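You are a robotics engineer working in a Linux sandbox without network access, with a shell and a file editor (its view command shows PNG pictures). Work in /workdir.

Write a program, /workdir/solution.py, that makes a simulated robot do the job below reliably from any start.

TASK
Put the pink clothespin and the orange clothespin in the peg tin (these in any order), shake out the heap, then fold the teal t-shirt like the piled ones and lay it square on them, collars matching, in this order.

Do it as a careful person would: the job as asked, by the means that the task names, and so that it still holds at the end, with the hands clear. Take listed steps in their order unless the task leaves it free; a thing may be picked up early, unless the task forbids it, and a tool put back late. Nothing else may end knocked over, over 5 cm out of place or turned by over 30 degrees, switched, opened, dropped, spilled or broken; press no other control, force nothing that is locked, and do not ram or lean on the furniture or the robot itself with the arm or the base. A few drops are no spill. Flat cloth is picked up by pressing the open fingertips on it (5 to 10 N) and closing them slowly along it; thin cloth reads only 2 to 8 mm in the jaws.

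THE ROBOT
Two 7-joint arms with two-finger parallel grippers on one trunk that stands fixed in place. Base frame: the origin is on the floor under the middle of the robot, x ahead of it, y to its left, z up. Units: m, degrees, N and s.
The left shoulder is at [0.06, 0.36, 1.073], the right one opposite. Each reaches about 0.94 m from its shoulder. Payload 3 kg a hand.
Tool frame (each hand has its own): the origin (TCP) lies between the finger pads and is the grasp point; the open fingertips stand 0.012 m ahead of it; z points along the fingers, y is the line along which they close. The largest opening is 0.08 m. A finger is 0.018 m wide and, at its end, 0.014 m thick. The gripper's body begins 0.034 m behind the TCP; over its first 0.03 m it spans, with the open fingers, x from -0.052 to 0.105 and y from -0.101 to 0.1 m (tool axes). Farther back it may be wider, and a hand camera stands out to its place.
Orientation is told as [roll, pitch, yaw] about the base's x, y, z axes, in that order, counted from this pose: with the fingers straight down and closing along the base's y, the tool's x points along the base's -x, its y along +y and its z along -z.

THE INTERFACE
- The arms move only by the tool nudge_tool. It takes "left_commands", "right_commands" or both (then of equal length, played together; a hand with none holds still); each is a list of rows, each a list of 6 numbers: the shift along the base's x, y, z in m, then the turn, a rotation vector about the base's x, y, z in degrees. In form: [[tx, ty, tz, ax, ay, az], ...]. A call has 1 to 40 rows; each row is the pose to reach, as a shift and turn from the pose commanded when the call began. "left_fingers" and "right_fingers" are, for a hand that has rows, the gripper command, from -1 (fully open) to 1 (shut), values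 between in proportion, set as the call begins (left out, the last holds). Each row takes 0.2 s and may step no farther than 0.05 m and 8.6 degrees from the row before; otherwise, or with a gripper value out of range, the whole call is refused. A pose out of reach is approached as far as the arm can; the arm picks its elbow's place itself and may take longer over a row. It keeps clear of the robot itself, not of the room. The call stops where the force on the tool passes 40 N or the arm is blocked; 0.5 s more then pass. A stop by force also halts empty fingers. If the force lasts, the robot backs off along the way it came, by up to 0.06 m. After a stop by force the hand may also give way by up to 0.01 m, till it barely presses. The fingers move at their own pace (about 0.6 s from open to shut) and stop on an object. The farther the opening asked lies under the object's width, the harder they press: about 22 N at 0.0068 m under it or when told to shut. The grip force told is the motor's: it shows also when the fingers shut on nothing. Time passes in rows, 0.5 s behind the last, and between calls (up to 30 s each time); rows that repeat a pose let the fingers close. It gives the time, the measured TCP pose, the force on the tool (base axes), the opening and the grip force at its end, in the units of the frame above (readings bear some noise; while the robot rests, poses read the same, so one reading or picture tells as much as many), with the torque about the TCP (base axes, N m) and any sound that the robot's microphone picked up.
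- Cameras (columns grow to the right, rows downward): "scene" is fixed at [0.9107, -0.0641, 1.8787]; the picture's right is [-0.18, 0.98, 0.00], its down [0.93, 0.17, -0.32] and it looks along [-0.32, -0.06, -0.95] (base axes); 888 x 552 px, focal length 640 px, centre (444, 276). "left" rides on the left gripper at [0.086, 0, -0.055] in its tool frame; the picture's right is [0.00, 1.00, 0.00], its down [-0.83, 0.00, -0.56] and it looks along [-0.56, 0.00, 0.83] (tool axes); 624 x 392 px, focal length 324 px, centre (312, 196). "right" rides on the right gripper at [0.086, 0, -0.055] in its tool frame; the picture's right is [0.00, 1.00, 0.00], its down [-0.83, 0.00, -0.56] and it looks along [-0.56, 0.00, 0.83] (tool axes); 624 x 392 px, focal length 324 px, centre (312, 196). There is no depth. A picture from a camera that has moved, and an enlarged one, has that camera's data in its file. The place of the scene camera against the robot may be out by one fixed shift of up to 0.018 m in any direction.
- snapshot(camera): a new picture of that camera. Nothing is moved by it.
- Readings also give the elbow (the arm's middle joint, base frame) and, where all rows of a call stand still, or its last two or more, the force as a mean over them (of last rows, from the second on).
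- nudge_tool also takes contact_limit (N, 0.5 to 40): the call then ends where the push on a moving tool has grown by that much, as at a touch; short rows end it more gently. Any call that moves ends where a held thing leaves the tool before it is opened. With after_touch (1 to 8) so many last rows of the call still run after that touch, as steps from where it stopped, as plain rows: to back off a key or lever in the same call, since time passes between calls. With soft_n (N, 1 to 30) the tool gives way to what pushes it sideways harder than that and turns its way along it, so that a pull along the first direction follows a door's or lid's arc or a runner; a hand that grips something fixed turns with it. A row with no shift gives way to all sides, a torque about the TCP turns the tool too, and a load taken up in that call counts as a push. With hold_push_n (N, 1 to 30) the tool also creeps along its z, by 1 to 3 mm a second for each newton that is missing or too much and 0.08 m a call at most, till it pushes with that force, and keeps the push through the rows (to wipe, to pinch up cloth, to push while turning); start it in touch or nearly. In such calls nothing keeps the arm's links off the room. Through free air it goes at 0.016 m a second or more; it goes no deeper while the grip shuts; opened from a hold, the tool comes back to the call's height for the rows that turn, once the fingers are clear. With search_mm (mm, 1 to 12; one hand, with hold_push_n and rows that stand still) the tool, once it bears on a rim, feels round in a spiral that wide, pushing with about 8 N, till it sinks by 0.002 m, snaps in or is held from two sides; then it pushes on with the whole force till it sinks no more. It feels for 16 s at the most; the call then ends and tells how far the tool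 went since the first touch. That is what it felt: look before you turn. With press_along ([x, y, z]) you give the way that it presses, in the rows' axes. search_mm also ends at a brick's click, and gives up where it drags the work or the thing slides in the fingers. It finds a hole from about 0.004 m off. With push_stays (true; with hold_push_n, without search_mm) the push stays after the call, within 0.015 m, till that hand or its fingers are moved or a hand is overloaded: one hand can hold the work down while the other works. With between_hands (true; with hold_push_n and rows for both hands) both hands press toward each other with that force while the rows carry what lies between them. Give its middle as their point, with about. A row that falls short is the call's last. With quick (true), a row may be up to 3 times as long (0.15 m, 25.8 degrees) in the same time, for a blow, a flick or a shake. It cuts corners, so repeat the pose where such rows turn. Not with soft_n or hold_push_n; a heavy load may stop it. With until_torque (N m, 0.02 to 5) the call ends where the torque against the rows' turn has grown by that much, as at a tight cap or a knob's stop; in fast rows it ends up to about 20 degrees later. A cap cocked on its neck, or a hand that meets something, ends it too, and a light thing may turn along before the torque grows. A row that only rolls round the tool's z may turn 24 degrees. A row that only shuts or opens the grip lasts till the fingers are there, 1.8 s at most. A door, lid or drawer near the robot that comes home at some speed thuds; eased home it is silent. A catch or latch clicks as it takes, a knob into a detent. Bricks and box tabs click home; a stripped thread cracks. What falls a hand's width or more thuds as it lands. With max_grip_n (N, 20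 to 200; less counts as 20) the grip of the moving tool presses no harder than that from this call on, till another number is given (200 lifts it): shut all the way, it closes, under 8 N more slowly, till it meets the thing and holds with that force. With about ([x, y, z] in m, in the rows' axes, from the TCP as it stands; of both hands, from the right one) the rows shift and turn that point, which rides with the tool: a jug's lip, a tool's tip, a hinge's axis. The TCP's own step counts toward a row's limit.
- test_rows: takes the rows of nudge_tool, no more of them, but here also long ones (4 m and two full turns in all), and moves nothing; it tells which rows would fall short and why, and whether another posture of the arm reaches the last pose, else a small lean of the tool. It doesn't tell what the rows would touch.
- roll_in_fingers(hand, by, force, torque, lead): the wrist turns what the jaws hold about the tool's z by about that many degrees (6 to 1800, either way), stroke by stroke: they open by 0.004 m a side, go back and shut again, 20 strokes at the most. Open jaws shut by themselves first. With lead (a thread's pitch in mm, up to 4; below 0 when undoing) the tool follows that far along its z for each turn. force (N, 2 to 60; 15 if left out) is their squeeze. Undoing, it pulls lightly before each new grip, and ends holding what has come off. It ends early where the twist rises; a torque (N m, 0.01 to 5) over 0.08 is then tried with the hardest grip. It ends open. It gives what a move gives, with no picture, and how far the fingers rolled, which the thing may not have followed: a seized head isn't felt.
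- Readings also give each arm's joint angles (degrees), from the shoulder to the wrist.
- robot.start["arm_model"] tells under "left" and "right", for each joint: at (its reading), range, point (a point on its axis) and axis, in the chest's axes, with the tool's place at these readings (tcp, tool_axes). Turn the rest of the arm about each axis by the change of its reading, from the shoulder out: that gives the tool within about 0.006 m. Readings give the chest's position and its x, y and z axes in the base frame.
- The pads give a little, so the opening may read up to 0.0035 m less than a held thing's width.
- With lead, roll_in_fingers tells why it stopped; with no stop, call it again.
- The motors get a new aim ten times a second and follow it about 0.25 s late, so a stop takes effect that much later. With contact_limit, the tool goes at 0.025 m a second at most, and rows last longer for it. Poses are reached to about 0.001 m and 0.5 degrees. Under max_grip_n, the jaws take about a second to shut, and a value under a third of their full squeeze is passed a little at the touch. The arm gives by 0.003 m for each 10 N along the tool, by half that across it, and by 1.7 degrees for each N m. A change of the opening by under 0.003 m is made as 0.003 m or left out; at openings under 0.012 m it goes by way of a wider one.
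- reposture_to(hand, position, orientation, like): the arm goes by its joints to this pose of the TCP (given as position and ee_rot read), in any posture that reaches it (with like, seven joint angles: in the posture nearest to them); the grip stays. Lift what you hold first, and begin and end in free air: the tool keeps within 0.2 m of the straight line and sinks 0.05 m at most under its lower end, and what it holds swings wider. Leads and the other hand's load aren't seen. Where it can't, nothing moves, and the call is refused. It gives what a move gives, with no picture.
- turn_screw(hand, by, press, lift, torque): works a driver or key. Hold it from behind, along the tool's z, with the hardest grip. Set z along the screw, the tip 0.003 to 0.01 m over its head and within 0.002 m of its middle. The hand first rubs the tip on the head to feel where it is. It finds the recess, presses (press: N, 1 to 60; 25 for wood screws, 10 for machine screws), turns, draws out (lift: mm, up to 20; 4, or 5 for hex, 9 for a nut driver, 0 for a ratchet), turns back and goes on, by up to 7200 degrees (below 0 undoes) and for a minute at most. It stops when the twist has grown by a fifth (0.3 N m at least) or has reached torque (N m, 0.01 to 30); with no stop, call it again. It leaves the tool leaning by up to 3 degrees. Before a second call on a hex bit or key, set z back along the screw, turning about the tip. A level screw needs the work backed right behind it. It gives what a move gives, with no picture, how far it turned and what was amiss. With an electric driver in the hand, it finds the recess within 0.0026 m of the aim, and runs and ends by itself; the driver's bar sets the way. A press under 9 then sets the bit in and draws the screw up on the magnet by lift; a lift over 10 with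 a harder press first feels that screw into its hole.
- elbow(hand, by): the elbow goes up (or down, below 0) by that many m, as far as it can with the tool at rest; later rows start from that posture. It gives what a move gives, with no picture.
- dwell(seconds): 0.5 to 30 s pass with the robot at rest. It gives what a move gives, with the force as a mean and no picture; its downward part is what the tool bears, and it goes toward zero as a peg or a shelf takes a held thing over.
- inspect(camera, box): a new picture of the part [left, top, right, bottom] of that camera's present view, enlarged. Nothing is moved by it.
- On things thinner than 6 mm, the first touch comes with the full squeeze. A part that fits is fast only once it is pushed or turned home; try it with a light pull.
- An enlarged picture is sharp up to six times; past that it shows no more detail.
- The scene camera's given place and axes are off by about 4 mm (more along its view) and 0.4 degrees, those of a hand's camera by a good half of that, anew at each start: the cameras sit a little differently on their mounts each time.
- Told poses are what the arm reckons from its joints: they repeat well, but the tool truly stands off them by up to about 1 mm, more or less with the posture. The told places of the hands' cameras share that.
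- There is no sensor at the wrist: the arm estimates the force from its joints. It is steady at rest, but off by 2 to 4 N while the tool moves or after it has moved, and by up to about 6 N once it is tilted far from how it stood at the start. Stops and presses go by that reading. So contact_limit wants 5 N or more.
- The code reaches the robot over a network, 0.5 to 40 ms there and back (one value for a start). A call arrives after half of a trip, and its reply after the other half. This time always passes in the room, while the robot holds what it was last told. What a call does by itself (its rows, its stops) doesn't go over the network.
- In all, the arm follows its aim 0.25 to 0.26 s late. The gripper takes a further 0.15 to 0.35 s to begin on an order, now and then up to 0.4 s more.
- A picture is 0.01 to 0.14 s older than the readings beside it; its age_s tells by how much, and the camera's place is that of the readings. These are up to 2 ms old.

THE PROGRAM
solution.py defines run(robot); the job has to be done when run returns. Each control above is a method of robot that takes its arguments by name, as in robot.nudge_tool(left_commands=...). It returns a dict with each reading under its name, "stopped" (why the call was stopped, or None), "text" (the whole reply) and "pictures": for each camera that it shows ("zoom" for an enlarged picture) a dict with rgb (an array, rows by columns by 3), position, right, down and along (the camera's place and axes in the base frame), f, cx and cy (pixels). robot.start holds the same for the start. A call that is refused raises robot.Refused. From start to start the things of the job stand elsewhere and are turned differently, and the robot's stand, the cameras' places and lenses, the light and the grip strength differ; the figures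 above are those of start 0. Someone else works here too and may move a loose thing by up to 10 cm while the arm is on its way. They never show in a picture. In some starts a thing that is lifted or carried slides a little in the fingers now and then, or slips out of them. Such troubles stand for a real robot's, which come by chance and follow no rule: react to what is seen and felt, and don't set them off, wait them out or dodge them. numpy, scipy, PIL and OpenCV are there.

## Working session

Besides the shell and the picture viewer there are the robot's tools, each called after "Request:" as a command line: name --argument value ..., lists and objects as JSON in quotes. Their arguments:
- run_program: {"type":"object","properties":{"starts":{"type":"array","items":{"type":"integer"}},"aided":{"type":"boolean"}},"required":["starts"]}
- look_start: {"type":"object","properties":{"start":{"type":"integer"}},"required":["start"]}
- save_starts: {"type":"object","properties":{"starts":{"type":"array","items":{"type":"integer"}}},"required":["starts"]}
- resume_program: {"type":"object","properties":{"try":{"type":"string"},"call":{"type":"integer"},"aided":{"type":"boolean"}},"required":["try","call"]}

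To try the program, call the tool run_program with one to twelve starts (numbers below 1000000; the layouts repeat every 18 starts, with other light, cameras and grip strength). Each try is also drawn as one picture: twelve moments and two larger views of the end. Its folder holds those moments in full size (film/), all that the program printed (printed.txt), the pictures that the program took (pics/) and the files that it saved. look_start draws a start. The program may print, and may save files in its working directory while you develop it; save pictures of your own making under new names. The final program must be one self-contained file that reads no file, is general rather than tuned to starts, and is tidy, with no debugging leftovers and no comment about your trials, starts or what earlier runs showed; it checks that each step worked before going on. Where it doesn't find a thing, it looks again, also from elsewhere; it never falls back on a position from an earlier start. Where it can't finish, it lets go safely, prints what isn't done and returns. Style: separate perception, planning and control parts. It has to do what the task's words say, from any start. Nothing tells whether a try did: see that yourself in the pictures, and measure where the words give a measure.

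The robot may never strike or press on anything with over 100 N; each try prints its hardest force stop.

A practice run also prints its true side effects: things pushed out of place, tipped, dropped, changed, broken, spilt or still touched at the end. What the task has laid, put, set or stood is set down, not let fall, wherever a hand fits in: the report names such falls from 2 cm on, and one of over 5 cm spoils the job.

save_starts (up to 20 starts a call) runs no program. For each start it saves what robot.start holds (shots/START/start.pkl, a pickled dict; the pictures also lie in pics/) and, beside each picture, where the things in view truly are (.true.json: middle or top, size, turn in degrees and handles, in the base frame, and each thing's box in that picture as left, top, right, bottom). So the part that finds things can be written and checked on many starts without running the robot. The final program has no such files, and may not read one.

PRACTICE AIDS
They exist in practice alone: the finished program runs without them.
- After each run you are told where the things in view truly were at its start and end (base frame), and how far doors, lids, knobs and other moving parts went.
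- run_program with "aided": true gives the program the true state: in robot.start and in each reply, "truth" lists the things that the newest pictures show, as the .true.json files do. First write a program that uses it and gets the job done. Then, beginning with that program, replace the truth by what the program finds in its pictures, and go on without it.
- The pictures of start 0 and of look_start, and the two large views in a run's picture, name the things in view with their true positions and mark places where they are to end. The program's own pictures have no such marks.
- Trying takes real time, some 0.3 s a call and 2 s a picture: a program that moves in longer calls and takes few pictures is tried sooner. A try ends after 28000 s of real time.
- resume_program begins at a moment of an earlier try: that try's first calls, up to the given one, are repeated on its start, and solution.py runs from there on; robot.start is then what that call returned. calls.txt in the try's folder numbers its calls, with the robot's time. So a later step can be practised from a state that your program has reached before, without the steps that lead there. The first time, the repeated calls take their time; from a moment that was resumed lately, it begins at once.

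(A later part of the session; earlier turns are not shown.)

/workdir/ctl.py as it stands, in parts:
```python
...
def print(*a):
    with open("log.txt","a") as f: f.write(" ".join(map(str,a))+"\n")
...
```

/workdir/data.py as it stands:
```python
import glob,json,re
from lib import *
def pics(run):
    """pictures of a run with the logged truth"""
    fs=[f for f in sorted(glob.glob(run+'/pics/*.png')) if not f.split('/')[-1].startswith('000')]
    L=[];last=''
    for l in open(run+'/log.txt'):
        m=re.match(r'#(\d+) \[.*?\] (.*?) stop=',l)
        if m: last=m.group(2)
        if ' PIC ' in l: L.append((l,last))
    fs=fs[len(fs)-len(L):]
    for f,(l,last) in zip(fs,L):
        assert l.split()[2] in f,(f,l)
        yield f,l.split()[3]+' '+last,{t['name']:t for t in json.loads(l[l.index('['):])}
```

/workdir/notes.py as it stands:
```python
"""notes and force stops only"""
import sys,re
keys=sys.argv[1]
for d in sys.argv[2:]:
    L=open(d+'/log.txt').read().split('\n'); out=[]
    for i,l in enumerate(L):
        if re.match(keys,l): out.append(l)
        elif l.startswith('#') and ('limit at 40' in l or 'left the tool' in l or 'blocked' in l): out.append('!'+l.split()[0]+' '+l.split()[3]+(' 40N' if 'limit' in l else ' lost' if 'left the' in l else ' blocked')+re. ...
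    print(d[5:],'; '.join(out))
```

View /workdir/tmp/a.jpg

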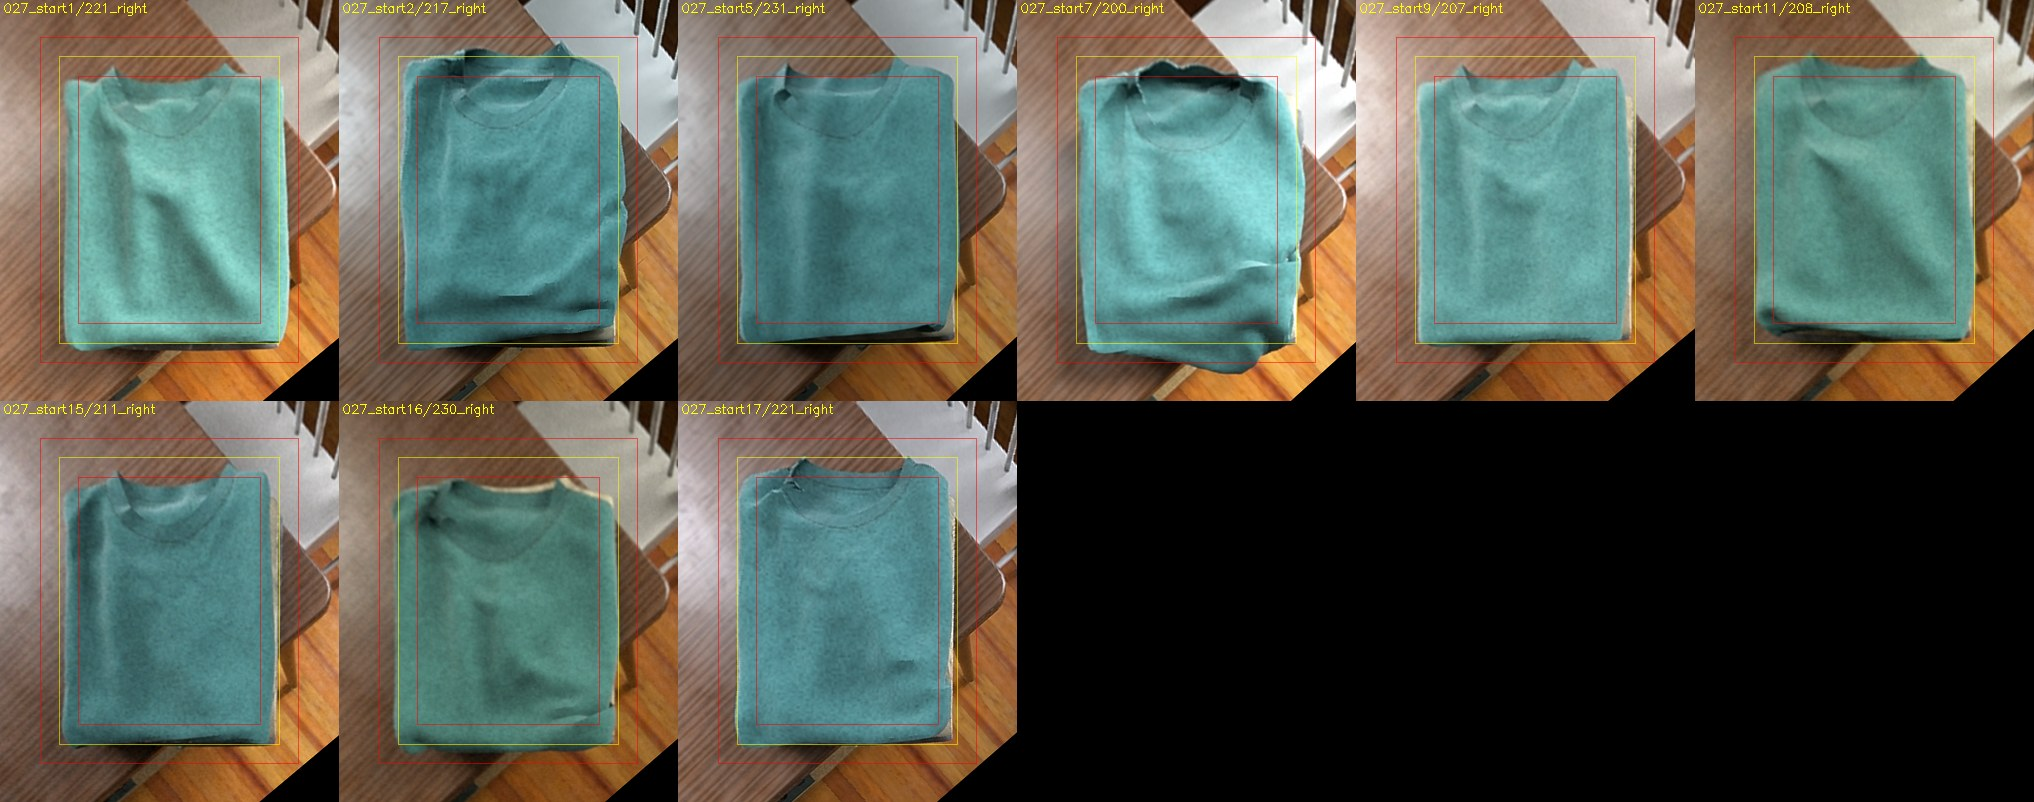

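```bash
cd /workdir && grep -v '^     ' runs/029_start52/log.txt | cut -c1-170 | tail -42; echo; python notes.py 'PILE |SLID' runs/028_start* runs/029_start* | sed -E 's/SLID \[[^]]*\] (None|[a-z ]+) [0-9.]+ [0-9.]+/S(\1)/g' | cut -c1-260
```

```text
#109 [135.7s rt422] slide_pile:873 bring_pile:889 stop=None
#110 [136.8s rt436] slide_pile:874 bring_pile:889 stop=None
#111 [138.5s rt460] slide_pile:875 bring_pile:889 stop=None
#112 [141.8s rt475] slide_pile:876 bring_pile:889 stop=None
SLID [-0.155, 11.0] None 0.7686 0.7736
#113 [143.3s rt479] slide_pile:879 bring_pile:889 stop=None
#114 [145.0s rt481] look_from:726 search:732 stop=None
#115 PIC right look:716 [{"name": "pink clothespin", "centre": [0.658, 0.28, 0.762], "yaw": -71.0}, {"name": "peg tin inside", "top": [0.654, 0.303, 0.754], "yaw": -72.0}
PILE [-0.0065, 0.0009] 2.5261
#116 PIC scene look:716 [{"name": "pink clothespin", "centre": [0.658, 0.28, 0.762], "yaw": -71.0}, {"name": "peg tin inside", "top": [0.654, 0.303, 0.754], "yaw": -72.0}
#117 [146.6s rt488] _return_and_pat:1176 attempt:702 stop=None
#118 [147.7s rt490] look_from:726 survey:1160 stop=None
#119 PIC right look:716 [{"name": "pink clothespin", "centre": [0.658, 0.28, 0.762], "yaw": -71.0}, {"name": "peg tin inside", "top": [0.654, 0.303, 0.754], "yaw": -72.0}
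#120 [148.8s rt492] look_from:726 survey:1160 stop=None
#121 PIC right look:716 [{"name": "pink clothespin", "centre": [0.658, 0.28, 0.762], "yaw": -71.0}, {"name": "peg tin inside", "top": [0.654, 0.303, 0.754], "yaw": -72.0}
#122 [149.8s rt495] look_from:726 survey:1160 stop=None
#123 PIC right look:716 [{"name": "pink clothespin", "centre": [0.658, 0.28, 0.762], "yaw": -71.0}, {"name": "peg tin inside", "top": [0.654, 0.303, 0.754], "yaw": -72.0}
#124 [154.7s rt503] pat_folds:1168 _return_and_pat:1178 stop=None
#125 [156.3s rt507] pat_folds:1169 _return_and_pat:1178 stop=None
PAT 0.0071
#126 [158.0s rt511] pat_folds:1168 _return_and_pat:1178 stop=None
#127 [159.6s rt514] pat_folds:1169 _return_and_pat:1178 stop=None
PAT 0.0038
#128 [161.4s rt517] pat_folds:1168 _return_and_pat:1178 stop=None
#129 [162.9s rt520] pat_folds:1169 _return_and_pat:1178 stop=None
PAT 0.0066
#130 [165.1s rt524] pat_folds:1168 _return_and_pat:1178 stop=None
#131 [166.6s rt526] pat_folds:1169 _return_and_pat:1178 stop=None
PAT 0.0068
#132 [169.1s rt530] pat_folds:1168 _return_and_pat:1178 stop=None
#133 [170.5s rt532] pat_folds:1169 _return_and_pat:1178 stop=None
PAT 0.0061
#134 [172.2s rt535] pat_folds:1168 _return_and_pat:1178 stop=None
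#135 [173.8s rt538] pat_folds:1169 _return_and_pat:1178 stop=None
PAT 0.0044
#136 [175.6s rt541] pat_folds:1171 _return_and_pat:1178 stop=None
#137 [178.0s rt544] look_from:726 survey:1160 stop=None
#138 PIC right look:716 [{"name": "pink clothespin", "centre": [0.658, 0.28, 0.762], "yaw": -71.0}, {"name": "peg tin inside", "top": [0.654, 0.303, 0.754], "yaw": -72.0}
#139 [179.6s rt547] look_from:726 survey:1160 stop=None
#140 PIC right look:716 [{"name": "pink clothespin", "centre": [0.658, 0.28, 0.762], "yaw": -71.0}, {"name": "peg tin inside", "top": [0.654, 0.303, 0.754], "yaw": -72.0}
#141 [180.7s rt549] look_from:726 survey:1160 stop=None
#142 PIC right look:716 [{"name": "pink clothespin", "centre": [0.658, 0.28, 0.762], "yaw": -71.0}, {"name": "peg tin inside", "top": [0.654, 0.303, 0.754], "yaw": -72.0}

028_start18 S(None); PILE [0.045, -0.014] 10.204; S(None); PILE [0.0199, -0.0128] 3.2705; !#121 pinch:922 40Nr; S(None); PILE [-0.0426, -0.003] 0.6811; S(None); PILE [-0.0421, -0.0022] 0.8088; S(None); PILE [-0.0404, -0.0013] 1.56
028_start20 S(None); PILE [0.0361, -0.0114] 9.2726; S(None); PILE [0.0073, 0.0056] 4.3987; S(None); PILE [-0.0115, -0.002] 0.9186
028_start21 S(None); PILE [0.044, -0.0156] 11.1779; S(None); PILE [0.0235, -0.0212] 3.3665; S(None); PILE [-0.0386, -0.0081] 1.298; S(None); PILE [-0.0388, -0.0081] 1.4607; S(None); PILE [-0.0392, -0.0076] 1.6344
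028_start22 S(None); PILE [0.0292, -0.0147] 5.3009; S(None); PILE [-0.0079, 0.0082] 3.2284
028_start24 S(None); PILE [0.0339, -0.0138] 8.1301; S(None); PILE [-0.0025, 0.0008] 2.2294
028_start25 S(None); PILE [0.0397, -0.0116] 8.4711; S(None); PILE [-0.0084, 0.0105] 2.9734
028_start26 S(None); PILE [0.0389, -0.0166] 7.6333; S(None); PILE [-0.0057, 0.0035] 1.5235
028_start28 S(None); PILE [0.0335, -0.0106] 9.4623; S(None); PILE [0.0053, 0.0089] 5.7106; S(None); PILE [-0.0126, -0.001] 2.1343
028_start30 S(None); PILE [0.039, -0.0145] 10.6789; S(None); PILE [0.0049, 0.0019] 5.1944; S(None); PILE [-0.035, -0.0089] 1.4491; S(None); PILE [-0.034, -0.0096] 2.0259; S(None); PILE [-0.0338, -0.0094] 2.0603
028_start31 S(None); PILE [0.0392, -0.0088] 9.8061; S(None); PILE [0.0074, 0.0098] 4.9697; S(None); PILE [-0.0166, -0.0025] 1.5629
028_start32 S(None); PILE [0.0368, -0.0141] 7.8533; !#106 pinch:922 40Nr; S(None); PILE [-0.0231, -0.0034] -0.4172
028_start34 S(None); PILE [0.0443, -0.0136] 10.4077; S(None); PILE [0.0185, -0.0166] 2.2906; S(None); PILE [-0.0382, -0.0019] 1.5838; S(None); PILE [-0.0364, -0.0016] 2.4074; S(None); PILE [-0.035, -0.0005] 2.8744
029_start37 S(None); PILE [0.0397, -0.0119] 10.4077; S(None); PILE [0.0055, 0.0055] 5.1364; S(None); PILE [-0.005, 0.0013] 1.5188
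029_start38 !#109 slide_pile:876 40Nl; SLID [-0.15, 11.0] row 9 (left ha 0.7737 0.7721; PILE [0.1128, -0.0052] 35.8529; S(None); PILE [0.0121, -0.0012] 3.3665; S(None); PILE [-0.0029, 0.0169] 4.7636; S(None); PILE [-0.0212, -0.0014] 0.5374
029_start39 S(None); PILE [0.0461, -0.0145] 11.4493; S(None); PILE [0.0227, -0.0192] 2.3171; S(None); PILE [-0.0064, -0.0052] -0.1269
029_start41 !#53 pass_pin_over:859 lostr; S(None); PILE [0.0402, -0.009] 10.1455; S(None); PILE [0.0064, 0.0092] 5.4691; S(None); PILE [-0.0039, 0.0079] 1.6263
029_start43 S(None); PILE [0.0339, -0.0104] 5.8263; S(None); PILE [0.0118, 0.0078] 1.5961
029_start45 S(None); PILE [0.0283, -0.0186] 5.3009; S(None); PILE [-0.021, -0.0076] 0.8185
029_start47 S(None); PILE [0.0331, -0.0129] 8.1301; S(None); PILE [-0.0336, -0.0027] 2.3014
029_start48 S(None); PILE [0.0353, -0.0114] 8.5491; S(None)
029_start50 S(None); PILE [0.0407, -0.0088] 10.1247; S(None); PILE [0.0091, 0.0144] 7.125; S(None); PILE [0.0047, 0.0041] 3.0693
029_start51 S(None); PILE [0.0408, -0.0124] 10.3758; S(None); PILE [0.0077, 0.0084] 5.7106; S(None); PILE [-0.0023, 0.0031] 1.2075
029_start52 !#86 slide_pile:876 40Nl; SLID [-0.155, 11.0] row 8 (left ha 0.7719 0.7723; PILE [0.1208, -0.0115] 39.8636; S(None); PILE [0.0503, -0.0231] 10.4077; S(None); PILE [0.0442, -0.0235] 8.9726; S(None); PILE [-0.0065, 0.0009] 2.5261
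029_start53 S(None); PILE [0.0346, -0.0149] 8.1301; S(None); PILE [-0.0187, -0.0035] 2.6291
```

```bash
cd /workdir && tail -120 runs/029_start48/log.txt | cut -c1-200 | grep -v PIC | tail -90; cat runs/029_start48/printed.txt
```

```text
     l [0.3997, 0.0946, 1.3602] [12.0, -9.4, -90.9] F [0.2, 0.1, -0.2] gap 0.0024 grip 3.7 q [70.9, -30.7, -21.7, 107.5, -14.0, 86.2, -40.2]
     r [0.4005, -0.4599, 1.3602] [-14.5, 4.4, 89.5] F [0.4, 0.9, -1.6] gap 0.0048 grip 23.8 q [2.4, -40.9, -10.2, 116.4, -9.5, 89.0, -97.4]
#123 [195.1s rt1680] shake_out:1020 fold_shirt:1136 stop=None
     l [0.7395, 0.0948, 0.9501] [17.2, -6.8, -91.0] F [1.1, -2.5, 1.5] gap 0.0024 grip 4.2 q [52.9, 37.0, -36.3, 97.5, 34.2, 36.6, -89.2]
     r [0.74, -0.4601, 0.9506] [-14.8, 2.1, 89.9] F [1.8, 0.1, -1.4] gap 0.0048 grip 24.2 q [3.1, 25.6, -12.3, 106.9, 9.2, 33.4, -104.5]
#124 [197.0s rt1728] shake_out:1021 fold_shirt:1136 stop=None
     l [0.5349, 0.0949, 0.7758] [13.3, -7.3, -91.0] F [1.6, 0.3, 0.9] gap 0.0027 grip 4.4 q [50.3, 32.4, -13.2, 130.4, 55.4, 5.2, -104.8]
     r [0.5351, -0.4602, 0.8159] [-14.8, 3.2, 89.6] F [1.9, 0.8, -0.8] gap 0.0048 grip 23.4 q [-6.7, 18.4, -1.9, 147.9, 16.2, -1.4, -114.7]
WIDTH 0.456
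#126 [198.6s rt1752] let_go:934 shake_out:1026 stop=None
     l [0.5349, 0.0949, 0.7758] [13.2, -7.3, -91.0] F [0.4, 1.4, 0.5] gap 0.0345 grip 0.1 q [50.4, 32.4, -13.3, 130.4, 55.3, 5.3, -104.7]
     r [0.5351, -0.4603, 0.8158] [-14.8, 3.2, 89.6] F [1.1, -0.2, -0.7] gap 0.0348 grip 0.0 q [-6.8, 18.4, -1.9, 147.9, 16.2, -1.4, -114.7]
#127 [199.8s rt1765] let_go:935 shake_out:1026 stop=None
     l [0.5342, 0.0951, 0.8759] [13.1, -7.3, -91.0] F [0.3, 1.2, 1.6] gap 0.0345 grip 0.1 q [70.1, 18.7, -36.5, 136.8, 36.2, 15.7, -87.6]
     r [0.5344, -0.4615, 0.9157] [-14.7, 3.2, 89.6] F [0.8, -0.1, -1.3] gap 0.0348 grip 0.1 q [5.3, 0.8, -17.3, 150.0, 0.4, 14.2, -102.3]
#128 [202.0s rt1772] take_waist:1033 fold_shirt:1137 stop=None
     l [0.4996, -0.0206, 1.2699] [0.1, -0.4, 0.0] F [1.4, 2.6, -0.5] gap 0.0345 grip 0.0 q [98.1, 11.0, -64.5, 82.4, 9.6, 92.5, 34.4]
     r [0.4598, -0.4205, 1.2703] [-0.1, 0.1, -0.1] F [0.4, 0.7, 0.2] gap 0.0348 grip 0.0 q [-12.0, -26.5, 2.6, 116.1, 1.0, 90.4, -9.5]
NECKFIT [0.7945, 0.1352] 88.0301 0.0011
CROSS [0.7828, -0.2006] -2.0 [0.7726, -0.4784] 80.3948 [-0.246, 0.206] -0.2139 0.1123
#131 [204.7s rt1779] take_waist:1044 fold_shirt:1137 stop=None
     l [0.5002, 0.1005, 0.9504] [-0.1, -18.1, -15.0] F [-0.4, 2.4, 2.1] gap 0.0345 grip 0.0 q [47.6, -0.7, -17.7, 145.6, -15.2, 18.2, 28.6]
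     r [0.4596, -0.4202, 1.2706] [-0.1, 0.1, 0.0] F [0.7, 1.6, 0.2] gap 0.0348 grip 0.1 q [-12.0, -26.5, 2.6, 116.0, 1.0, 90.5, -9.6]
#132 [208.6s rt1785] take_waist:1045 fold_shirt:1137 stop=None
     l [0.5002, 0.1004, 0.9502] [-0.1, -18.0, -15.0] F [-0.5, 1.1, 2.0] gap 0.0345 grip 0.0 q [47.6, -0.7, -17.6, 145.5, -15.2, 18.3, 28.6]
     r [0.8696, -0.2045, 0.8896] [0.1, 19.8, 175.2] F [1.3, -1.4, -0.6] gap 0.0348 grip 0.1 q [-3.7, 57.3, 23.8, 66.2, -35.3, 43.7, -146.2]
#133 [210.3s rt1788] take_waist:1046 fold_shirt:1137 stop=None
     l [0.5417, -0.0927, 0.8593] [0.0, -17.9, -15.1] F [0.4, 3.2, 1.0] gap 0.0345 grip 0.2 q [53.8, 31.3, -10.5, 114.0, -10.5, 19.9, 39.9]
     r [0.8699, -0.2053, 0.8897] [0.0, 19.8, 175.1] F [1.5, 0.1, -0.9] gap 0.0348 grip 0.0 q [-3.7, 57.3, 23.7, 66.2, -35.3, 43.6, -146.1]
#134 [212.0s rt1789] pinch:916 take_waist:1047 stop=None
     l [0.5566, -0.1886, 0.8179] [0.2, -24.0, -22.0] F [-0.6, 1.7, 1.9] gap 0.0546 grip 0.0 q [57.6, 46.5, -10.8, 96.2, -13.4, 17.2, 41.8]
     r [0.8701, -0.2043, 0.8897] [0.0, 19.8, 175.1] F [1.4, 0.3, -0.9] gap 0.0348 grip 0.0 q [-3.6, 57.4, 23.8, 65.9, -35.3, 43.8, -146.2]
#135 [213.9s rt1792] press:629 pinch:918 stop=None
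     l [0.5601, -0.1897, 0.8089] [0.2, -24.0, -22.0] F [0.2, 2.9, 1.9] gap 0.0546 grip 0.1 q [57.3, 48.1, -10.7, 94.9, -13.3, 16.9, 41.7]
     r [0.8701, -0.2044, 0.8898] [0.0, 19.8, 175.1] F [1.3, 0.3, -0.8] gap 0.0348 grip 0.0 q [-3.7, 57.4, 23.8, 65.9, -35.3, 43.8, -146.2]
#136 [215.9s rt1804] press:629 pinch:918 stop=None
     l [0.5654, -0.1919, 0.7967] [0.2, -24.0, -22.0] F [-1.7, -0.3, 1.6] gap 0.0546 grip 0.1 q [56.8, 50.4, -10.4, 92.8, -13.1, 16.8, 41.5]
     r [0.8701, -0.2044, 0.8898] [0.0, 19.8, 175.1] F [1.2, 0.4, -0.9] gap 0.0348 grip 0.0 q [-3.7, 57.4, 23.7, 66.0, -35.3, 43.8, -146.2]
#137 [217.8s rt1824] press:629 pinch:918 stop=None
     l [0.5689, -0.1935, 0.7874] [0.2, -24.0, -22.0] F [0.4, 1.1, 1.6] gap 0.0546 grip 0.0 q [56.4, 52.0, -10.3, 91.3, -13.0, 16.6, 41.4]
     r [0.8701, -0.2044, 0.8898] [0.0, 19.8, 175.1] F [1.4, 0.4, -0.9] gap 0.0348 grip 0.0 q [-3.7, 57.4, 23.7, 65.9, -35.3, 43.8, -146.2]
#138 [219.8s rt1844] press:629 pinch:918 stop=None
     l [0.5734, -0.195, 0.7773] [0.2, -24.0, -22.0] F [-1.4, 1.8, 1.4] gap 0.0546 grip 0.1 q [56.0, 53.9, -10.1, 89.4, -12.8, 16.5, 41.2]
     r [0.8701, -0.2044, 0.8897] [0.0, 19.8, 175.1] F [1.8, 0.4, -0.9] gap 0.0348 grip 0.1 q [-3.7, 57.4, 23.7, 65.9, -35.3, 43.8, -146.2]
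TROUBLE the fingertips met nothing
#139 [221.1s rt1858] put_down:957 fold_shirt:1143 stop=None
     l [0.5733, -0.1949, 0.7773] [0.2, -24.0, -22.0] F [-1.4, 1.7, 1.2] gap 0.0495 grip 0.1 q [56.0, 53.9, -10.1, 89.5, -12.8, 16.5, 41.2]
     r [0.8701, -0.2044, 0.8897] [0.0, 19.8, 175.1] F [1.8, 0.4, -0.8] gap 0.0498 grip 0.0 q [-3.7, 57.4, 23.7, 65.9, -35.3, 43.8, -146.2]
#140 [222.6s rt1869] rise:711 put_down:958 stop=None
     l [0.5732, -0.1946, 0.9502] [0.2, -24.0, -22.0] F [-1.6, 2.2, 1.5] gap 0.0495 grip 0.0 q [55.4, 35.0, -8.4, 93.9, -12.1, 30.6, 36.8]
     r [0.8699, -0.2049, 0.9498] [0.0, 19.8, 175.1] F [1.5, 0.5, 0.2] gap 0.0498 grip 0.0 q [-4.4, 52.8, 25.5, 65.6, -33.3, 48.7, -147.9]
#141 [224.9s rt1871] put_down:960 fold_shirt:1143 stop=None
     l [0.5, 0.3604, 1.2001] [0.0, -0.1, 0.2] F [-1.0, 1.3, 0.9] gap 0.0495 grip 0.0 q [-0.1, -21.9, 0.1, 122.5, 0.0, 79.2, 0.1]
     r [0.8703, -0.2039, 0.9501] [0.0, 19.8, 175.1] F [0.5, 0.3, -0.6] gap 0.0498 grip 0.1 q [-4.3, 52.8, 25.5, 65.5, -33.3, 48.8, -147.9]
#142 [228.9s rt1876] put_down:960 fold_shirt:1143 stop=None
     l [0.5, 0.3603, 1.2002] [0.1, 0.0, 0.1] F [-0.9, 3.0, 0.2] gap 0.0495 grip 0.0 q [-0.1, -21.8, 0.1, 122.4, -0.1, 79.4, 0.1]
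     r [0.4993, -0.4001, 1.1995] [0.1, 0.1, 0.0] F [-0.2, 0.6, 0.6] gap 0.0498 grip 0.1 q [-10.4, -21.5, 4.3, 122.2, 1.7, 79.4, -6.7]
FAILED the shirt lies on the table
#143 [229.7s rt1877] rise:711 attempt:706 stop=None
     l [0.5, 0.3603, 1.2002] [0.1, 0.0, 0.1] F [-0.8, 3.1, 0.1] gap 0.0495 grip 0.0 q [-0.1, -21.8, 0.1, 122.5, -0.1, 79.4, 0.1]
     r [0.4996, -0.3999, 1.1996] [0.1, 0.2, 0.1] F [0.1, 0.6, 0.5] gap 0.0498 grip 0.1 q [-10.4, -21.5, 4.4, 122.1, 1.7, 79.5, -6.8]
#144 [234.2s rt1885] slide_pile:873 bring_pile:889 stop=None
     l [0.6478, -0.193, 0.7911] [10.8, -4.7, -127.0] F [-0.5, 2.3, 0.5] gap 0.0042 grip 0.1 q [31.0, 66.3, 19.0, 61.1, -18.6, 44.2, -77.1]
     r [0.4695, -0.4935, 0.7919] [0.0, -6.1, 53.5] F [0.1, 0.7, 0.8] gap 0.0798 grip 0.0 q [-8.8, 17.1, -5.9, 148.8, 32.0, 14.0, -98.9]
#145 [235.3s rt1898] slide_pile:874 bring_pile:889 stop=None
     l [0.6371, -0.208, 0.7711] [10.9, -4.6, -127.0] F [0.4, 2.9, 3.9] gap 0.0042 grip 0.0 q [33.2, 69.7, 18.5, 57.7, -18.9, 43.9, -75.9]
     r [0.4811, -0.4779, 0.7704] [0.0, -6.0, 53.5] F [1.2, 0.1, 0.4] gap 0.0798 grip 0.0 q [-9.1, 21.7, -2.7, 146.3, 34.7, 11.4, -99.1]
#146 [237.5s rt1933] slide_pile:875 bring_pile:889 stop=None
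     l [0.6358, -0.2117, 0.7708] [10.9, -4.6, -127.1] F [6.2, 11.0, 3.2] gap 0.003 grip 0.0 q [33.6, 70.1, 18.5, 56.8, -18.9, 44.2, -75.9]
     r [0.4835, -0.4736, 0.7708] [-0.1, -5.8, 53.1] F [-6.4, -11.8, 1.0] gap 0.0795 grip 0.0 q [-7.9, 21.8, -3.1, 146.2, 34.2, 11.3, -97.4]
#147 [241.1s rt2013] slide_pile:876 bring_pile:889 stop=None
     l [0.6083, -0.2573, 0.7699] [10.9, -4.5, -86.2] F [2.0, 19.1, 6.2] gap 0.0036 grip 0.0 q [46.4, 76.1, 6.7, 42.5, -15.6, 52.0, -29.7]
     r [0.6665, -0.5538, 0.7708] [-0.2, -5.6, 95.0] F [-0.7, -13.7, 0.1] gap 0.0801 grip 0.5 q [-15.8, 42.1, -2.8, 103.7, 11.9, 36.7, -122.6]
SLID [-0.145, 11.0] None 0.7699 0.7708
#148 [242.6s rt2066] slide_pile:879 bring_pile:889 stop=None
     l [0.5981, -0.2334, 0.929] [10.8, -4.9, -86.6] F [0.5, 1.9, 0.3] gap 0.0039 grip 0.2 q [43.2, 50.6, 8.8, 65.7, -15.1, 54.3, -30.2]
     r [0.6731, -0.5761, 0.9295] [-0.2, -6.0, 94.1] F [-0.7, 0.1, 0.1] gap 0.0798 grip 0.1 q [-17.4, 27.5, -3.6, 101.2, 9.0, 54.0, -120.2]
#149 [244.5s rt2076] look_from:726 search:732 stop=None
     l [0.5985, -0.2333, 0.9297] [10.8, -4.9, -86.6] F [-0.2, 1.3, 0.8] gap 0.0039 grip 0.1 q [43.2, 50.6, 8.8, 65.6, -15.1, 54.3, -30.2]
     r [0.563, -0.3964, 1.2708] [-0.2, 3.8, 0.1] F [0.3, 0.3, -0.2] gap 0.0798 grip 0.1 q [-1.8, -6.4, -2.0, 95.7, -0.6, 94.4, -3.9]
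#151 [245.5s rt2081] look_from:726 search:732 stop=None
     l [0.5982, -0.2341, 0.9313] [10.9, -5.0, -86.7] F [0.0, 1.1, 1.0] gap 0.0039 grip 0.0 q [43.2, 50.7, 8.8, 65.3, -15.1, 54.5, -30.3]
     r [0.4713, -0.3968, 1.362] [-0.2, 3.5, 0.0] F [-1.0, -0.5, 0.6] gap 0.0798 grip 0.1 q [1.5, -17.1, -4.8, 92.8, -1.8, 107.8, -3.6]
#153 [246.7s rt2085] look_from:726 search:732 stop=None
     l [0.5986, -0.2335, 0.9301] [10.8, -4.9, -86.6] F [-0.7, -0.1, 0.3] gap 0.0039 grip 0.1 q [43.2, 50.6, 8.8, 65.5, -15.1, 54.4, -30.2]
     r [0.5954, -0.4463, 1.2986] [0.3, 4.6, -0.2] F [0.6, -0.8, -0.1] gap 0.0798 grip 0.1 q [-0.8, 3.1, -8.6, 80.1, 0.0, 101.4, -9.2]
FAILED the pile was not found
#155 [247.7s rt2089] rise:711 attempt:706 stop=None
     l [0.599, -0.2336, 0.9514] [10.8, -4.9, -86.6] F [-0.7, 0.9, 0.8] gap 0.0039 grip 0.0 q [43.1, 49.5, 9.0, 64.3, -14.8, 56.7, -30.7]
     r [0.5952, -0.4462, 1.2988] [0.3, 4.4, -0.3] F [0.8, -0.2, 0.4] gap 0.0798 grip 0.1 q [-0.8, 3.0, -8.6, 80.2, 0.0, 101.2, -9.1]
Trying again: the fingertips met nothing
Not done: folding the shirt neatly onto the pile (the shirt lies on the table)
Not done: sliding the pile back to its place (the pile was not found)
```

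```bash
cd /workdir && grep -B9 -A7 'slide_pile:876.*stop=row' runs/029_start52/log.txt runs/029_start38/log.txt | cut -d- -f2- | cut -c1-420 | grep -v PIC; grep -A3 -m1 'slide_pile:876' runs/029_start37/log.txt | cut -c1-200;  grep -A3 -m1 'slide_pile:876' runs/029_start39/log.txt | cut -c1-200; python - <<'E'
from data import pics
for r in ('029_start52','029_start38','029_start37'):
    for f,c,t in pics('runs/'+r):
        if 'right' in f and 'folded beige t-shirt' in t: print(f[-22:],t['folded beige t-shirt'], {k:v for k,v in t.items() if 'fold' in k and 'beige' not in k})
E
```

```text
#74 [93.8s rt230] slide_pile:876 bring_pile:889 stop=None
     l [0.629, -0.2042, 0.7733] [11.2, -4.7, -135.2] F [6.4, 8.1, 2.9] gap 0.0028 grip 0.0 q [27.1, 69.5, 27.6, 61.4, -28.2, 44.0, -80.4]
     r [0.4405, -0.4272, 0.7702] [-0.4, -6.1, 43.6] F [-4.0, -13.5, 2.9] gap 0.08 grip 0.2 q [-14.6, 18.3, 9.7, 155.9, 36.5, 2.2, -85.5]
SLID [-0.15, 11.0] None 0.7733 0.7702
#76 [99.1s rt211] slide_pile:876 bring_pile:889 stop=None
     l [0.621, -0.199, 0.7731] [11.0, -4.8, -135.1] F [5.5, 9.3, 3.9] gap 0.0032 grip 0.1 q [28.1, 66.4, 24.2, 66.1, -24.1, 41.3, -81.2]
     r [0.4396, -0.4256, 0.7708] [-0.5, -5.7, 43.6] F [-5.4, -13.8, 1.2] gap 0.08 grip 0.8 q [24.1, 21.0, -23.0, 151.4, 68.6, 12.3, -108.4]
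SLID [-0.16, 11.0] None 0.7731 0.7708
t52/pics/011_right.png {'name': 'folded beige t-shirt', 'centre': [0.765, -0.399, 0.779], 'yaw': -87.0} {'folded grey t-shirt': {'name': 'folded grey t-shirt', 'centre': [0.77, -0.405, 0.759], 'yaw': -90.0}}
t52/pics/013_right.png {'name': 'folded beige t-shirt', 'centre': [0.765, -0.399, 0.779], 'yaw': -87.0} {'folded grey t-shirt': {'name': 'folded grey t-shirt', 'centre': [0.77, -0.405, 0.759], 'yaw': -90.0}}
t52/pics/030_right.png {'name': 'folded beige t-shirt', 'centre': [0.765, -0.399, 0.779], 'yaw': -87.0} {'folded grey t-shirt': {'name': 'folded grey t-shirt', 'centre': [0.77, -0.405, 0.759], 'yaw': -90.0}}
t52/pics/032_right.png {'name': 'folded beige t-shirt', 'centre': [0.765, -0.399, 0.779], 'yaw': -87.0} {'folded grey t-shirt': {'name': 'folded grey t-shirt', 'centre': [0.77, -0.405, 0.759], 'yaw': -90.0}}
t52/pics/034_right.png {'name': 'folded beige t-shirt', 'centre': [0.765, -0.399, 0.779], 'yaw': -87.0} {'folded grey t-shirt': {'name': 'folded grey t-shirt', 'centre': [0.77, -0.405, 0.759], 'yaw': -90.0}}
t52/pics/054_right.png {'name': 'folded beige t-shirt', 'centre': [0.765, -0.399, 0.779], 'yaw': -87.0} {'folded grey t-shirt': {'name': 'folded grey t-shirt', 'centre': [0.77, -0.405, 0.759], 'yaw': -90.0}}
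t52/pics/056_right.png {'name': 'folded beige t-shirt', 'centre': [0.765, -0.399, 0.779], 'yaw': -87.0} {'folded grey t-shirt': {'name': 'folded grey t-shirt', 'centre': [0.77, -0.405, 0.759], 'yaw': -90.0}}
t52/pics/074_right.png {'name': 'folded beige t-shirt', 'centre': [0.765, -0.399, 0.779], 'yaw': -87.0} {'folded grey t-shirt': {'name': 'folded grey t-shirt', 'centre': [0.77, -0.405, 0.759], 'yaw': -90.0}}
t52/pics/076_right.png {'name': 'folded beige t-shirt', 'centre': [0.765, -0.399, 0.779], 'yaw': -87.0} {'folded grey t-shirt': {'name': 'folded grey t-shirt', 'centre': [0.77, -0.405, 0.759], 'yaw': -90.0}}
t52/pics/078_right.png {'name': 'folded beige t-shirt', 'centre': [0.765, -0.399, 0.779], 'yaw': -87.0} {'folded grey t-shirt': {'name': 'folded grey t-shirt', 'centre': [0.77, -0.405, 0.759], 'yaw': -90.0}}
t52/pics/106_right.png {'name': 'folded beige t-shirt', 'centre': [0.751, -0.412, 0.779], 'yaw': -96.0} {'folded grey t-shirt': {'name': 'folded grey t-shirt', 'centre': [0.755, -0.425, 0.759], 'yaw': -99.0}}
t52/pics/108_right.png {'name': 'folded beige t-shirt', 'centre': [0.751, -0.412, 0.779], 'yaw': -96.0} {'folded grey t-shirt': {'name': 'folded grey t-shirt', 'centre': [0.755, -0.425, 0.759], 'yaw': -99.0}}
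t52/pics/110_right.png {'name': 'folded beige t-shirt', 'centre': [0.751, -0.412, 0.779], 'yaw': -96.0} {'folded grey t-shirt': {'name': 'folded grey t-shirt', 'centre': [0.755, -0.425, 0.759], 'yaw': -99.0}}
t52/pics/119_right.png {'name': 'folded beige t-shirt', 'centre': [0.679, -0.424, 0.779], 'yaw': -126.0} {'folded grey t-shirt': {'name': 'folded grey t-shirt', 'centre': [0.673, -0.424, 0.759], 'yaw': -128.0}}
t52/pics/128_right.png {'name': 'folded beige t-shirt', 'centre': [0.673, -0.425, 0.779], 'yaw': -127.0} {'folded grey t-shirt': {'name': 'folded grey t-shirt', 'centre': [0.669, -0.425, 0.759], 'yaw': -129.0}}
t52/pics/138_right.png {'name': 'folded beige t-shirt', 'centre': [0.766, -0.399, 0.779], 'yaw': -84.0} {'folded grey t-shirt': {'name': 'folded grey t-shirt', 'centre': [0.771, -0.397, 0.759], 'yaw': -86.0}}
t52/pics/142_right.png {'name': 'folded beige t-shirt', 'centre': [0.766, -0.399, 0.779], 'yaw': -84.0} {'folded grey t-shirt': {'name': 'folded grey t-shirt', 'centre': [0.771, -0.397, 0.759], 'yaw': -86.0}}
t52/pics/144_right.png {'name': 'folded beige t-shirt', 'centre': [0.766, -0.399, 0.779], 'yaw': -84.0} {'folded grey t-shirt': {'name': 'folded grey t-shirt', 'centre': [0.771, -0.397, 0.759], 'yaw': -86.0}}
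t52/pics/146_right.png {'name': 'folded beige t-shirt', 'centre': [0.766, -0.399, 0.779], 'yaw': -84.0} {'folded grey t-shirt': {'name': 'folded grey t-shirt', 'centre': [0.771, -0.397, 0.759], 'yaw': -86.0}}
t52/pics/164_right.png {'name': 'folded beige t-shirt', 'centre': [0.766, -0.399, 0.779], 'yaw': -84.0} {'folded grey t-shirt': {'name': 'folded grey t-shirt', 'centre': [0.771, -0.397, 0.759], 'yaw': -86.0}}
t52/pics/166_right.png {'name': 'folded beige t-shirt', 'centre': [0.766, -0.399, 0.779], 'yaw': -84.0} {'folded grey t-shirt': {'name': 'folded grey t-shirt', 'centre': [0.771, -0.397, 0.759], 'yaw': -86.0}}
t52/pics/168_right.png {'name': 'folded beige t-shirt', 'centre': [0.766, -0.399, 0.779], 'yaw': -84.0} {'folded grey t-shirt': {'name': 'folded grey t-shirt', 'centre': [0.771, -0.397, 0.759], 'yaw': -86.0}}
t38/pics/011_right.png {'name': 'folded beige t-shirt', 'centre': [0.765, -0.399, 0.779], 'yaw': -87.0} {'folded grey t-shirt': {'name': 'folded grey t-shirt', 'centre': [0.77, -0.405, 0.759], 'yaw': -90.0}}
t38/pics/013_right.png {'name': 'folded beige t-shirt', 'centre': [0.765, -0.399, 0.779], 'yaw': -87.0} {'folded grey t-shirt': {'name': 'folded grey t-shirt', 'centre': [0.77, -0.405, 0.759], 'yaw': -90.0}}
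t38/pics/030_right.png {'name': 'folded beige t-shirt', 'centre': [0.765, -0.399, 0.779], 'yaw': -87.0} {'folded grey t-shirt': {'name': 'folded grey t-shirt', 'centre': [0.77, -0.405, 0.759], 'yaw': -90.0}}
t38/pics/032_right.png {'name': 'folded beige t-shirt', 'centre': [0.765, -0.399, 0.779], 'yaw': -87.0} {'folded grey t-shirt': {'name': 'folded grey t-shirt', 'centre': [0.77, -0.405, 0.759], 'yaw': -90.0}}
t38/pics/034_right.png {'name': 'folded beige t-shirt', 'centre': [0.765, -0.399, 0.779], 'yaw': -87.0} {'folded grey t-shirt': {'name': 'folded grey t-shirt', 'centre': [0.77, -0.405, 0.759], 'yaw': -90.0}}
t38/pics/054_right.png {'name': 'folded beige t-shirt', 'centre': [0.765, -0.399, 0.779], 'yaw': -87.0} {'folded grey t-shirt': {'name': 'folded grey t-shirt', 'centre': [0.77, -0.405, 0.759], 'yaw': -90.0}}
t38/pics/056_right.png {'name': 'folded beige t-shirt', 'centre': [0.765, -0.399, 0.779], 'yaw': -87.0} {'folded grey t-shirt': {'name': 'folded grey t-shirt', 'centre': [0.77, -0.405, 0.759], 'yaw': -90.0}}
t38/pics/068_right.png {'name': 'folded beige t-shirt', 'centre': [0.765, -0.399, 0.779], 'yaw': -87.0} {'folded grey t-shirt': {'name': 'folded grey t-shirt', 'centre': [0.77, -0.405, 0.759], 'yaw': -90.0}}
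t38/pics/070_right.png {'name': 'folded beige t-shirt', 'centre': [0.765, -0.399, 0.779], 'yaw': -87.0} {'folded grey t-shirt': {'name': 'folded grey t-shirt', 'centre': [0.77, -0.405, 0.759], 'yaw': -90.0}}
t38/pics/075_right.png {'name': 'folded beige t-shirt', 'centre': [0.765, -0.399, 0.779], 'yaw': -87.0} {'folded grey t-shirt': {'name': 'folded grey t-shirt', 'centre': [0.77, -0.405, 0.759], 'yaw': -90.0}}
t38/pics/083_right.png {'name': 'folded beige t-shirt', 'centre': [0.765, -0.399, 0.779], 'yaw': -87.0} {'folded grey t-shirt': {'name': 'folded grey t-shirt', 'centre': [0.77, -0.405, 0.759], 'yaw': -90.0}}
t38/pics/100_right.png {'name': 'folded beige t-shirt', 'centre': [0.765, -0.399, 0.779], 'yaw': -87.0} {'folded grey t-shirt': {'name': 'folded grey t-shirt', 'centre': [0.77, -0.405, 0.759], 'yaw': -90.0}}
t38/pics/103_right.png {'name': 'folded beige t-shirt', 'centre': [0.765, -0.399, 0.779], 'yaw': -87.0} {'folded grey t-shirt': {'name': 'folded grey t-shirt', 'centre': [0.77, -0.405, 0.759], 'yaw': -90.0}}
t38/pics/105_right.png {'name': 'folded beige t-shirt', 'centre': [0.765, -0.399, 0.779], 'yaw': -87.0} {'folded grey t-shirt': {'name': 'folded grey t-shirt', 'centre': [0.77, -0.405, 0.759], 'yaw': -90.0}}
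t38/pics/133_right.png {'name': 'folded beige t-shirt', 'centre': [0.741, -0.414, 0.779], 'yaw': -100.0} {'folded grey t-shirt': {'name': 'folded grey t-shirt', 'centre': [0.743, -0.42, 0.759], 'yaw': -103.0}}
t38/pics/135_right.png {'name': 'folded beige t-shirt', 'centre': [0.741, -0.414, 0.779], 'yaw': -100.0} {'folded grey t-shirt': {'name': 'folded grey t-shirt', 'centre': [0.743, -0.42, 0.759], 'yaw': -103.0}}
t38/pics/137_right.png {'name': 'folded beige t-shirt', 'centre': [0.741, -0.414, 0.779], 'yaw': -100.0} {'folded grey t-shirt': {'name': 'folded grey t-shirt', 'centre': [0.743, -0.42, 0.759], 'yaw': -103.0}}
t38/pics/146_right.png {'name': 'folded beige t-shirt', 'centre': [0.639, -0.411, 0.779], 'yaw': -132.0} {'folded grey t-shirt': {'name': 'folded grey t-shirt', 'centre': [0.633, -0.411, 0.759], 'yaw': -133.0}}
t38/pics/154_right.png {'name': 'folded beige t-shirt', 'centre': [0.657, -0.425, 0.779], 'yaw': -131.0} {'folded grey t-shirt': {'name': 'folded grey t-shirt', 'centre': [0.642, -0.412, 0.759], 'yaw': -132.0}}
t38/pics/170_right.png {'name': 'folded beige t-shirt', 'centre': [0.657, -0.425, 0.779], 'yaw': -131.0} {'folded grey t-shirt': {'name': 'folded grey t-shirt', 'centre': [0.642, -0.412, 0.759], 'yaw': -132.0}}
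t38/pics/240_right.png {'name': 'folded beige t-shirt', 'centre': [0.657, -0.425, 0.779], 'yaw': -131.0} {'folded grey t-shirt': {'name': 'folded grey t-shirt', 'centre': [0.642, -0.412, 0.759], 'yaw': -132.0}}
t38/pics/263_right.png {'name': 'folded beige t-shirt', 'centre': [0.738, -0.4, 0.779], 'yaw': -85.0} {'folded grey t-shirt': {'name': 'folded grey t-shirt', 'centre': [0.728, -0.397, 0.759], 'yaw': -86.0}}
t38/pics/267_right.png {'name': 'folded beige t-shirt', 'centre': [0.738, -0.4, 0.779], 'yaw': -85.0} {'folded grey t-shirt': {'name': 'folded grey t-shirt', 'centre': [0.728, -0.397, 0.759], 'yaw': -86.0}}
t38/pics/269_right.png {'name': 'folded beige t-shirt', 'centre': [0.738, -0.4, 0.779], 'yaw': -85.0} {'folded grey t-shirt': {'name': 'folded grey t-shirt', 'centre': [0.728, -0.397, 0.759], 'yaw': -86.0}}
t38/pics/271_right.png {'name': 'folded beige t-shirt', 'centre': [0.738, -0.4, 0.779], 'yaw': -85.0} {'folded grey t-shirt': {'name': 'folded grey t-shirt', 'centre': [0.728, -0.397, 0.759], 'yaw': -86.0}}
t38/pics/287_right.png {'name': 'folded beige t-shirt', 'centre': [0.738, -0.4, 0.779], 'yaw': -85.0} {'folded grey t-shirt': {'name': 'folded grey t-shirt', 'centre': [0.728, -0.397, 0.759], 'yaw': -86.0}}
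t38/pics/289_right.png {'name': 'folded beige t-shirt', 'centre': [0.738, -0.4, 0.779], 'yaw': -85.0} {'folded grey t-shirt': {'name': 'folded grey t-shirt', 'centre': [0.728, -0.397, 0.759], 'yaw': -86.0}}
t38/pics/291_right.png {'name': 'folded beige t-shirt', 'centre': [0.738, -0.4, 0.779], 'yaw': -85.0} {'folded grey t-shirt': {'name': 'folded grey t-shirt', 'centre': [0.728, -0.397, 0.759], 'yaw': -86.0}}
t37/pics/011_right.png {'name': 'folded beige t-shirt', 'centre': [0.765, -0.399, 0.779], 'yaw': -87.0} {'folded grey t-shirt': {'name': 'folded grey t-shirt', 'centre': [0.77, -0.405, 0.759], 'yaw': -90.0}}
t37/pics/013_right.png {'name': 'folded beige t-shirt', 'centre': [0.765, -0.399, 0.779], 'yaw': -87.0} {'folded grey t-shirt': {'name': 'folded grey t-shirt', 'centre': [0.77, -0.405, 0.759], 'yaw': -90.0}}
t37/pics/047_right.png {'name': 'folded beige t-shirt', 'centre': [0.765, -0.399, 0.779], 'yaw': -87.0} {'folded grey t-shirt': {'name': 'folded grey t-shirt', 'centre': [0.77, -0.405, 0.759], 'yaw': -90.0}}
t37/pics/050_right.png {'name': 'folded beige t-shirt', 'centre': [0.765, -0.399, 0.779], 'yaw': -87.0} {'folded grey t-shirt': {'name': 'folded grey t-shirt', 'centre': [0.77, -0.405, 0.759], 'yaw': -90.0}}
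t37/pics/093_right.png {'name': 'folded beige t-shirt', 'centre': [0.669, -0.416, 0.779], 'yaw': -125.0} {'folded grey t-shirt': {'name': 'folded grey t-shirt', 'centre': [0.664, -0.416, 0.759], 'yaw': -128.0}}
t37/pics/102_right.png {'name': 'folded beige t-shirt', 'centre': [0.666, -0.431, 0.779], 'yaw': -131.0} {'folded grey t-shirt': {'name': 'folded grey t-shirt', 'centre': [0.661, -0.429, 0.759], 'yaw': -132.0}}
t37/pics/117_right.png {'name': 'folded beige t-shirt', 'centre': [0.666, -0.431, 0.779], 'yaw': -131.0} {'folded grey t-shirt': {'name': 'folded grey t-shirt', 'centre': [0.661, -0.429, 0.759], 'yaw': -132.0}}
t37/pics/187_right.png {'name': 'folded beige t-shirt', 'centre': [0.666, -0.431, 0.779], 'yaw': -131.0} {'folded grey t-shirt': {'name': 'folded grey t-shirt', 'centre': [0.661, -0.429, 0.759], 'yaw': -132.0}}
t37/pics/211_right.png {'name': 'folded beige t-shirt', 'centre': [0.766, -0.397, 0.779], 'yaw': -85.0} {'folded grey t-shirt': {'name': 'folded grey t-shirt', 'centre': [0.77, -0.395, 0.759], 'yaw': -86.0}}
t37/pics/215_right.png {'name': 'folded beige t-shirt', 'centre': [0.766, -0.397, 0.779], 'yaw': -85.0} {'folded grey t-shirt': {'name': 'folded grey t-shirt', 'centre': [0.77, -0.395, 0.759], 'yaw': -86.0}}
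t37/pics/217_right.png {'name': 'folded beige t-shirt', 'centre': [0.766, -0.397, 0.779], 'yaw': -85.0} {'folded grey t-shirt': {'name': 'folded grey t-shirt', 'centre': [0.77, -0.395, 0.759], 'yaw': -86.0}}
t37/pics/219_right.png {'name': 'folded beige t-shirt', 'centre': [0.766, -0.397, 0.779], 'yaw': -85.0} {'folded grey t-shirt': {'name': 'folded grey t-shirt', 'centre': [0.77, -0.395, 0.759], 'yaw': -86.0}}
t37/pics/235_right.png {'name': 'folded beige t-shirt', 'centre': [0.766, -0.397, 0.779], 'yaw': -85.0} {'folded grey t-shirt': {'name': 'folded grey t-shirt', 'centre': [0.77, -0.395, 0.759], 'yaw': -86.0}}
t37/pics/237_right.png {'name': 'folded beige t-shirt', 'centre': [0.766, -0.397, 0.779], 'yaw': -85.0} {'folded grey t-shirt': {'name': 'folded grey t-shirt', 'centre': [0.77, -0.395, 0.759], 'yaw': -86.0}}
t37/pics/240_right.png {'name': 'folded beige t-shirt', 'centre': [0.766, -0.397, 0.779], 'yaw': -85.0} {'folded grey t-shirt': {'name': 'folded grey t-shirt', 'centre': [0.77, -0.395, 0.759], 'yaw': -86.0}}
```

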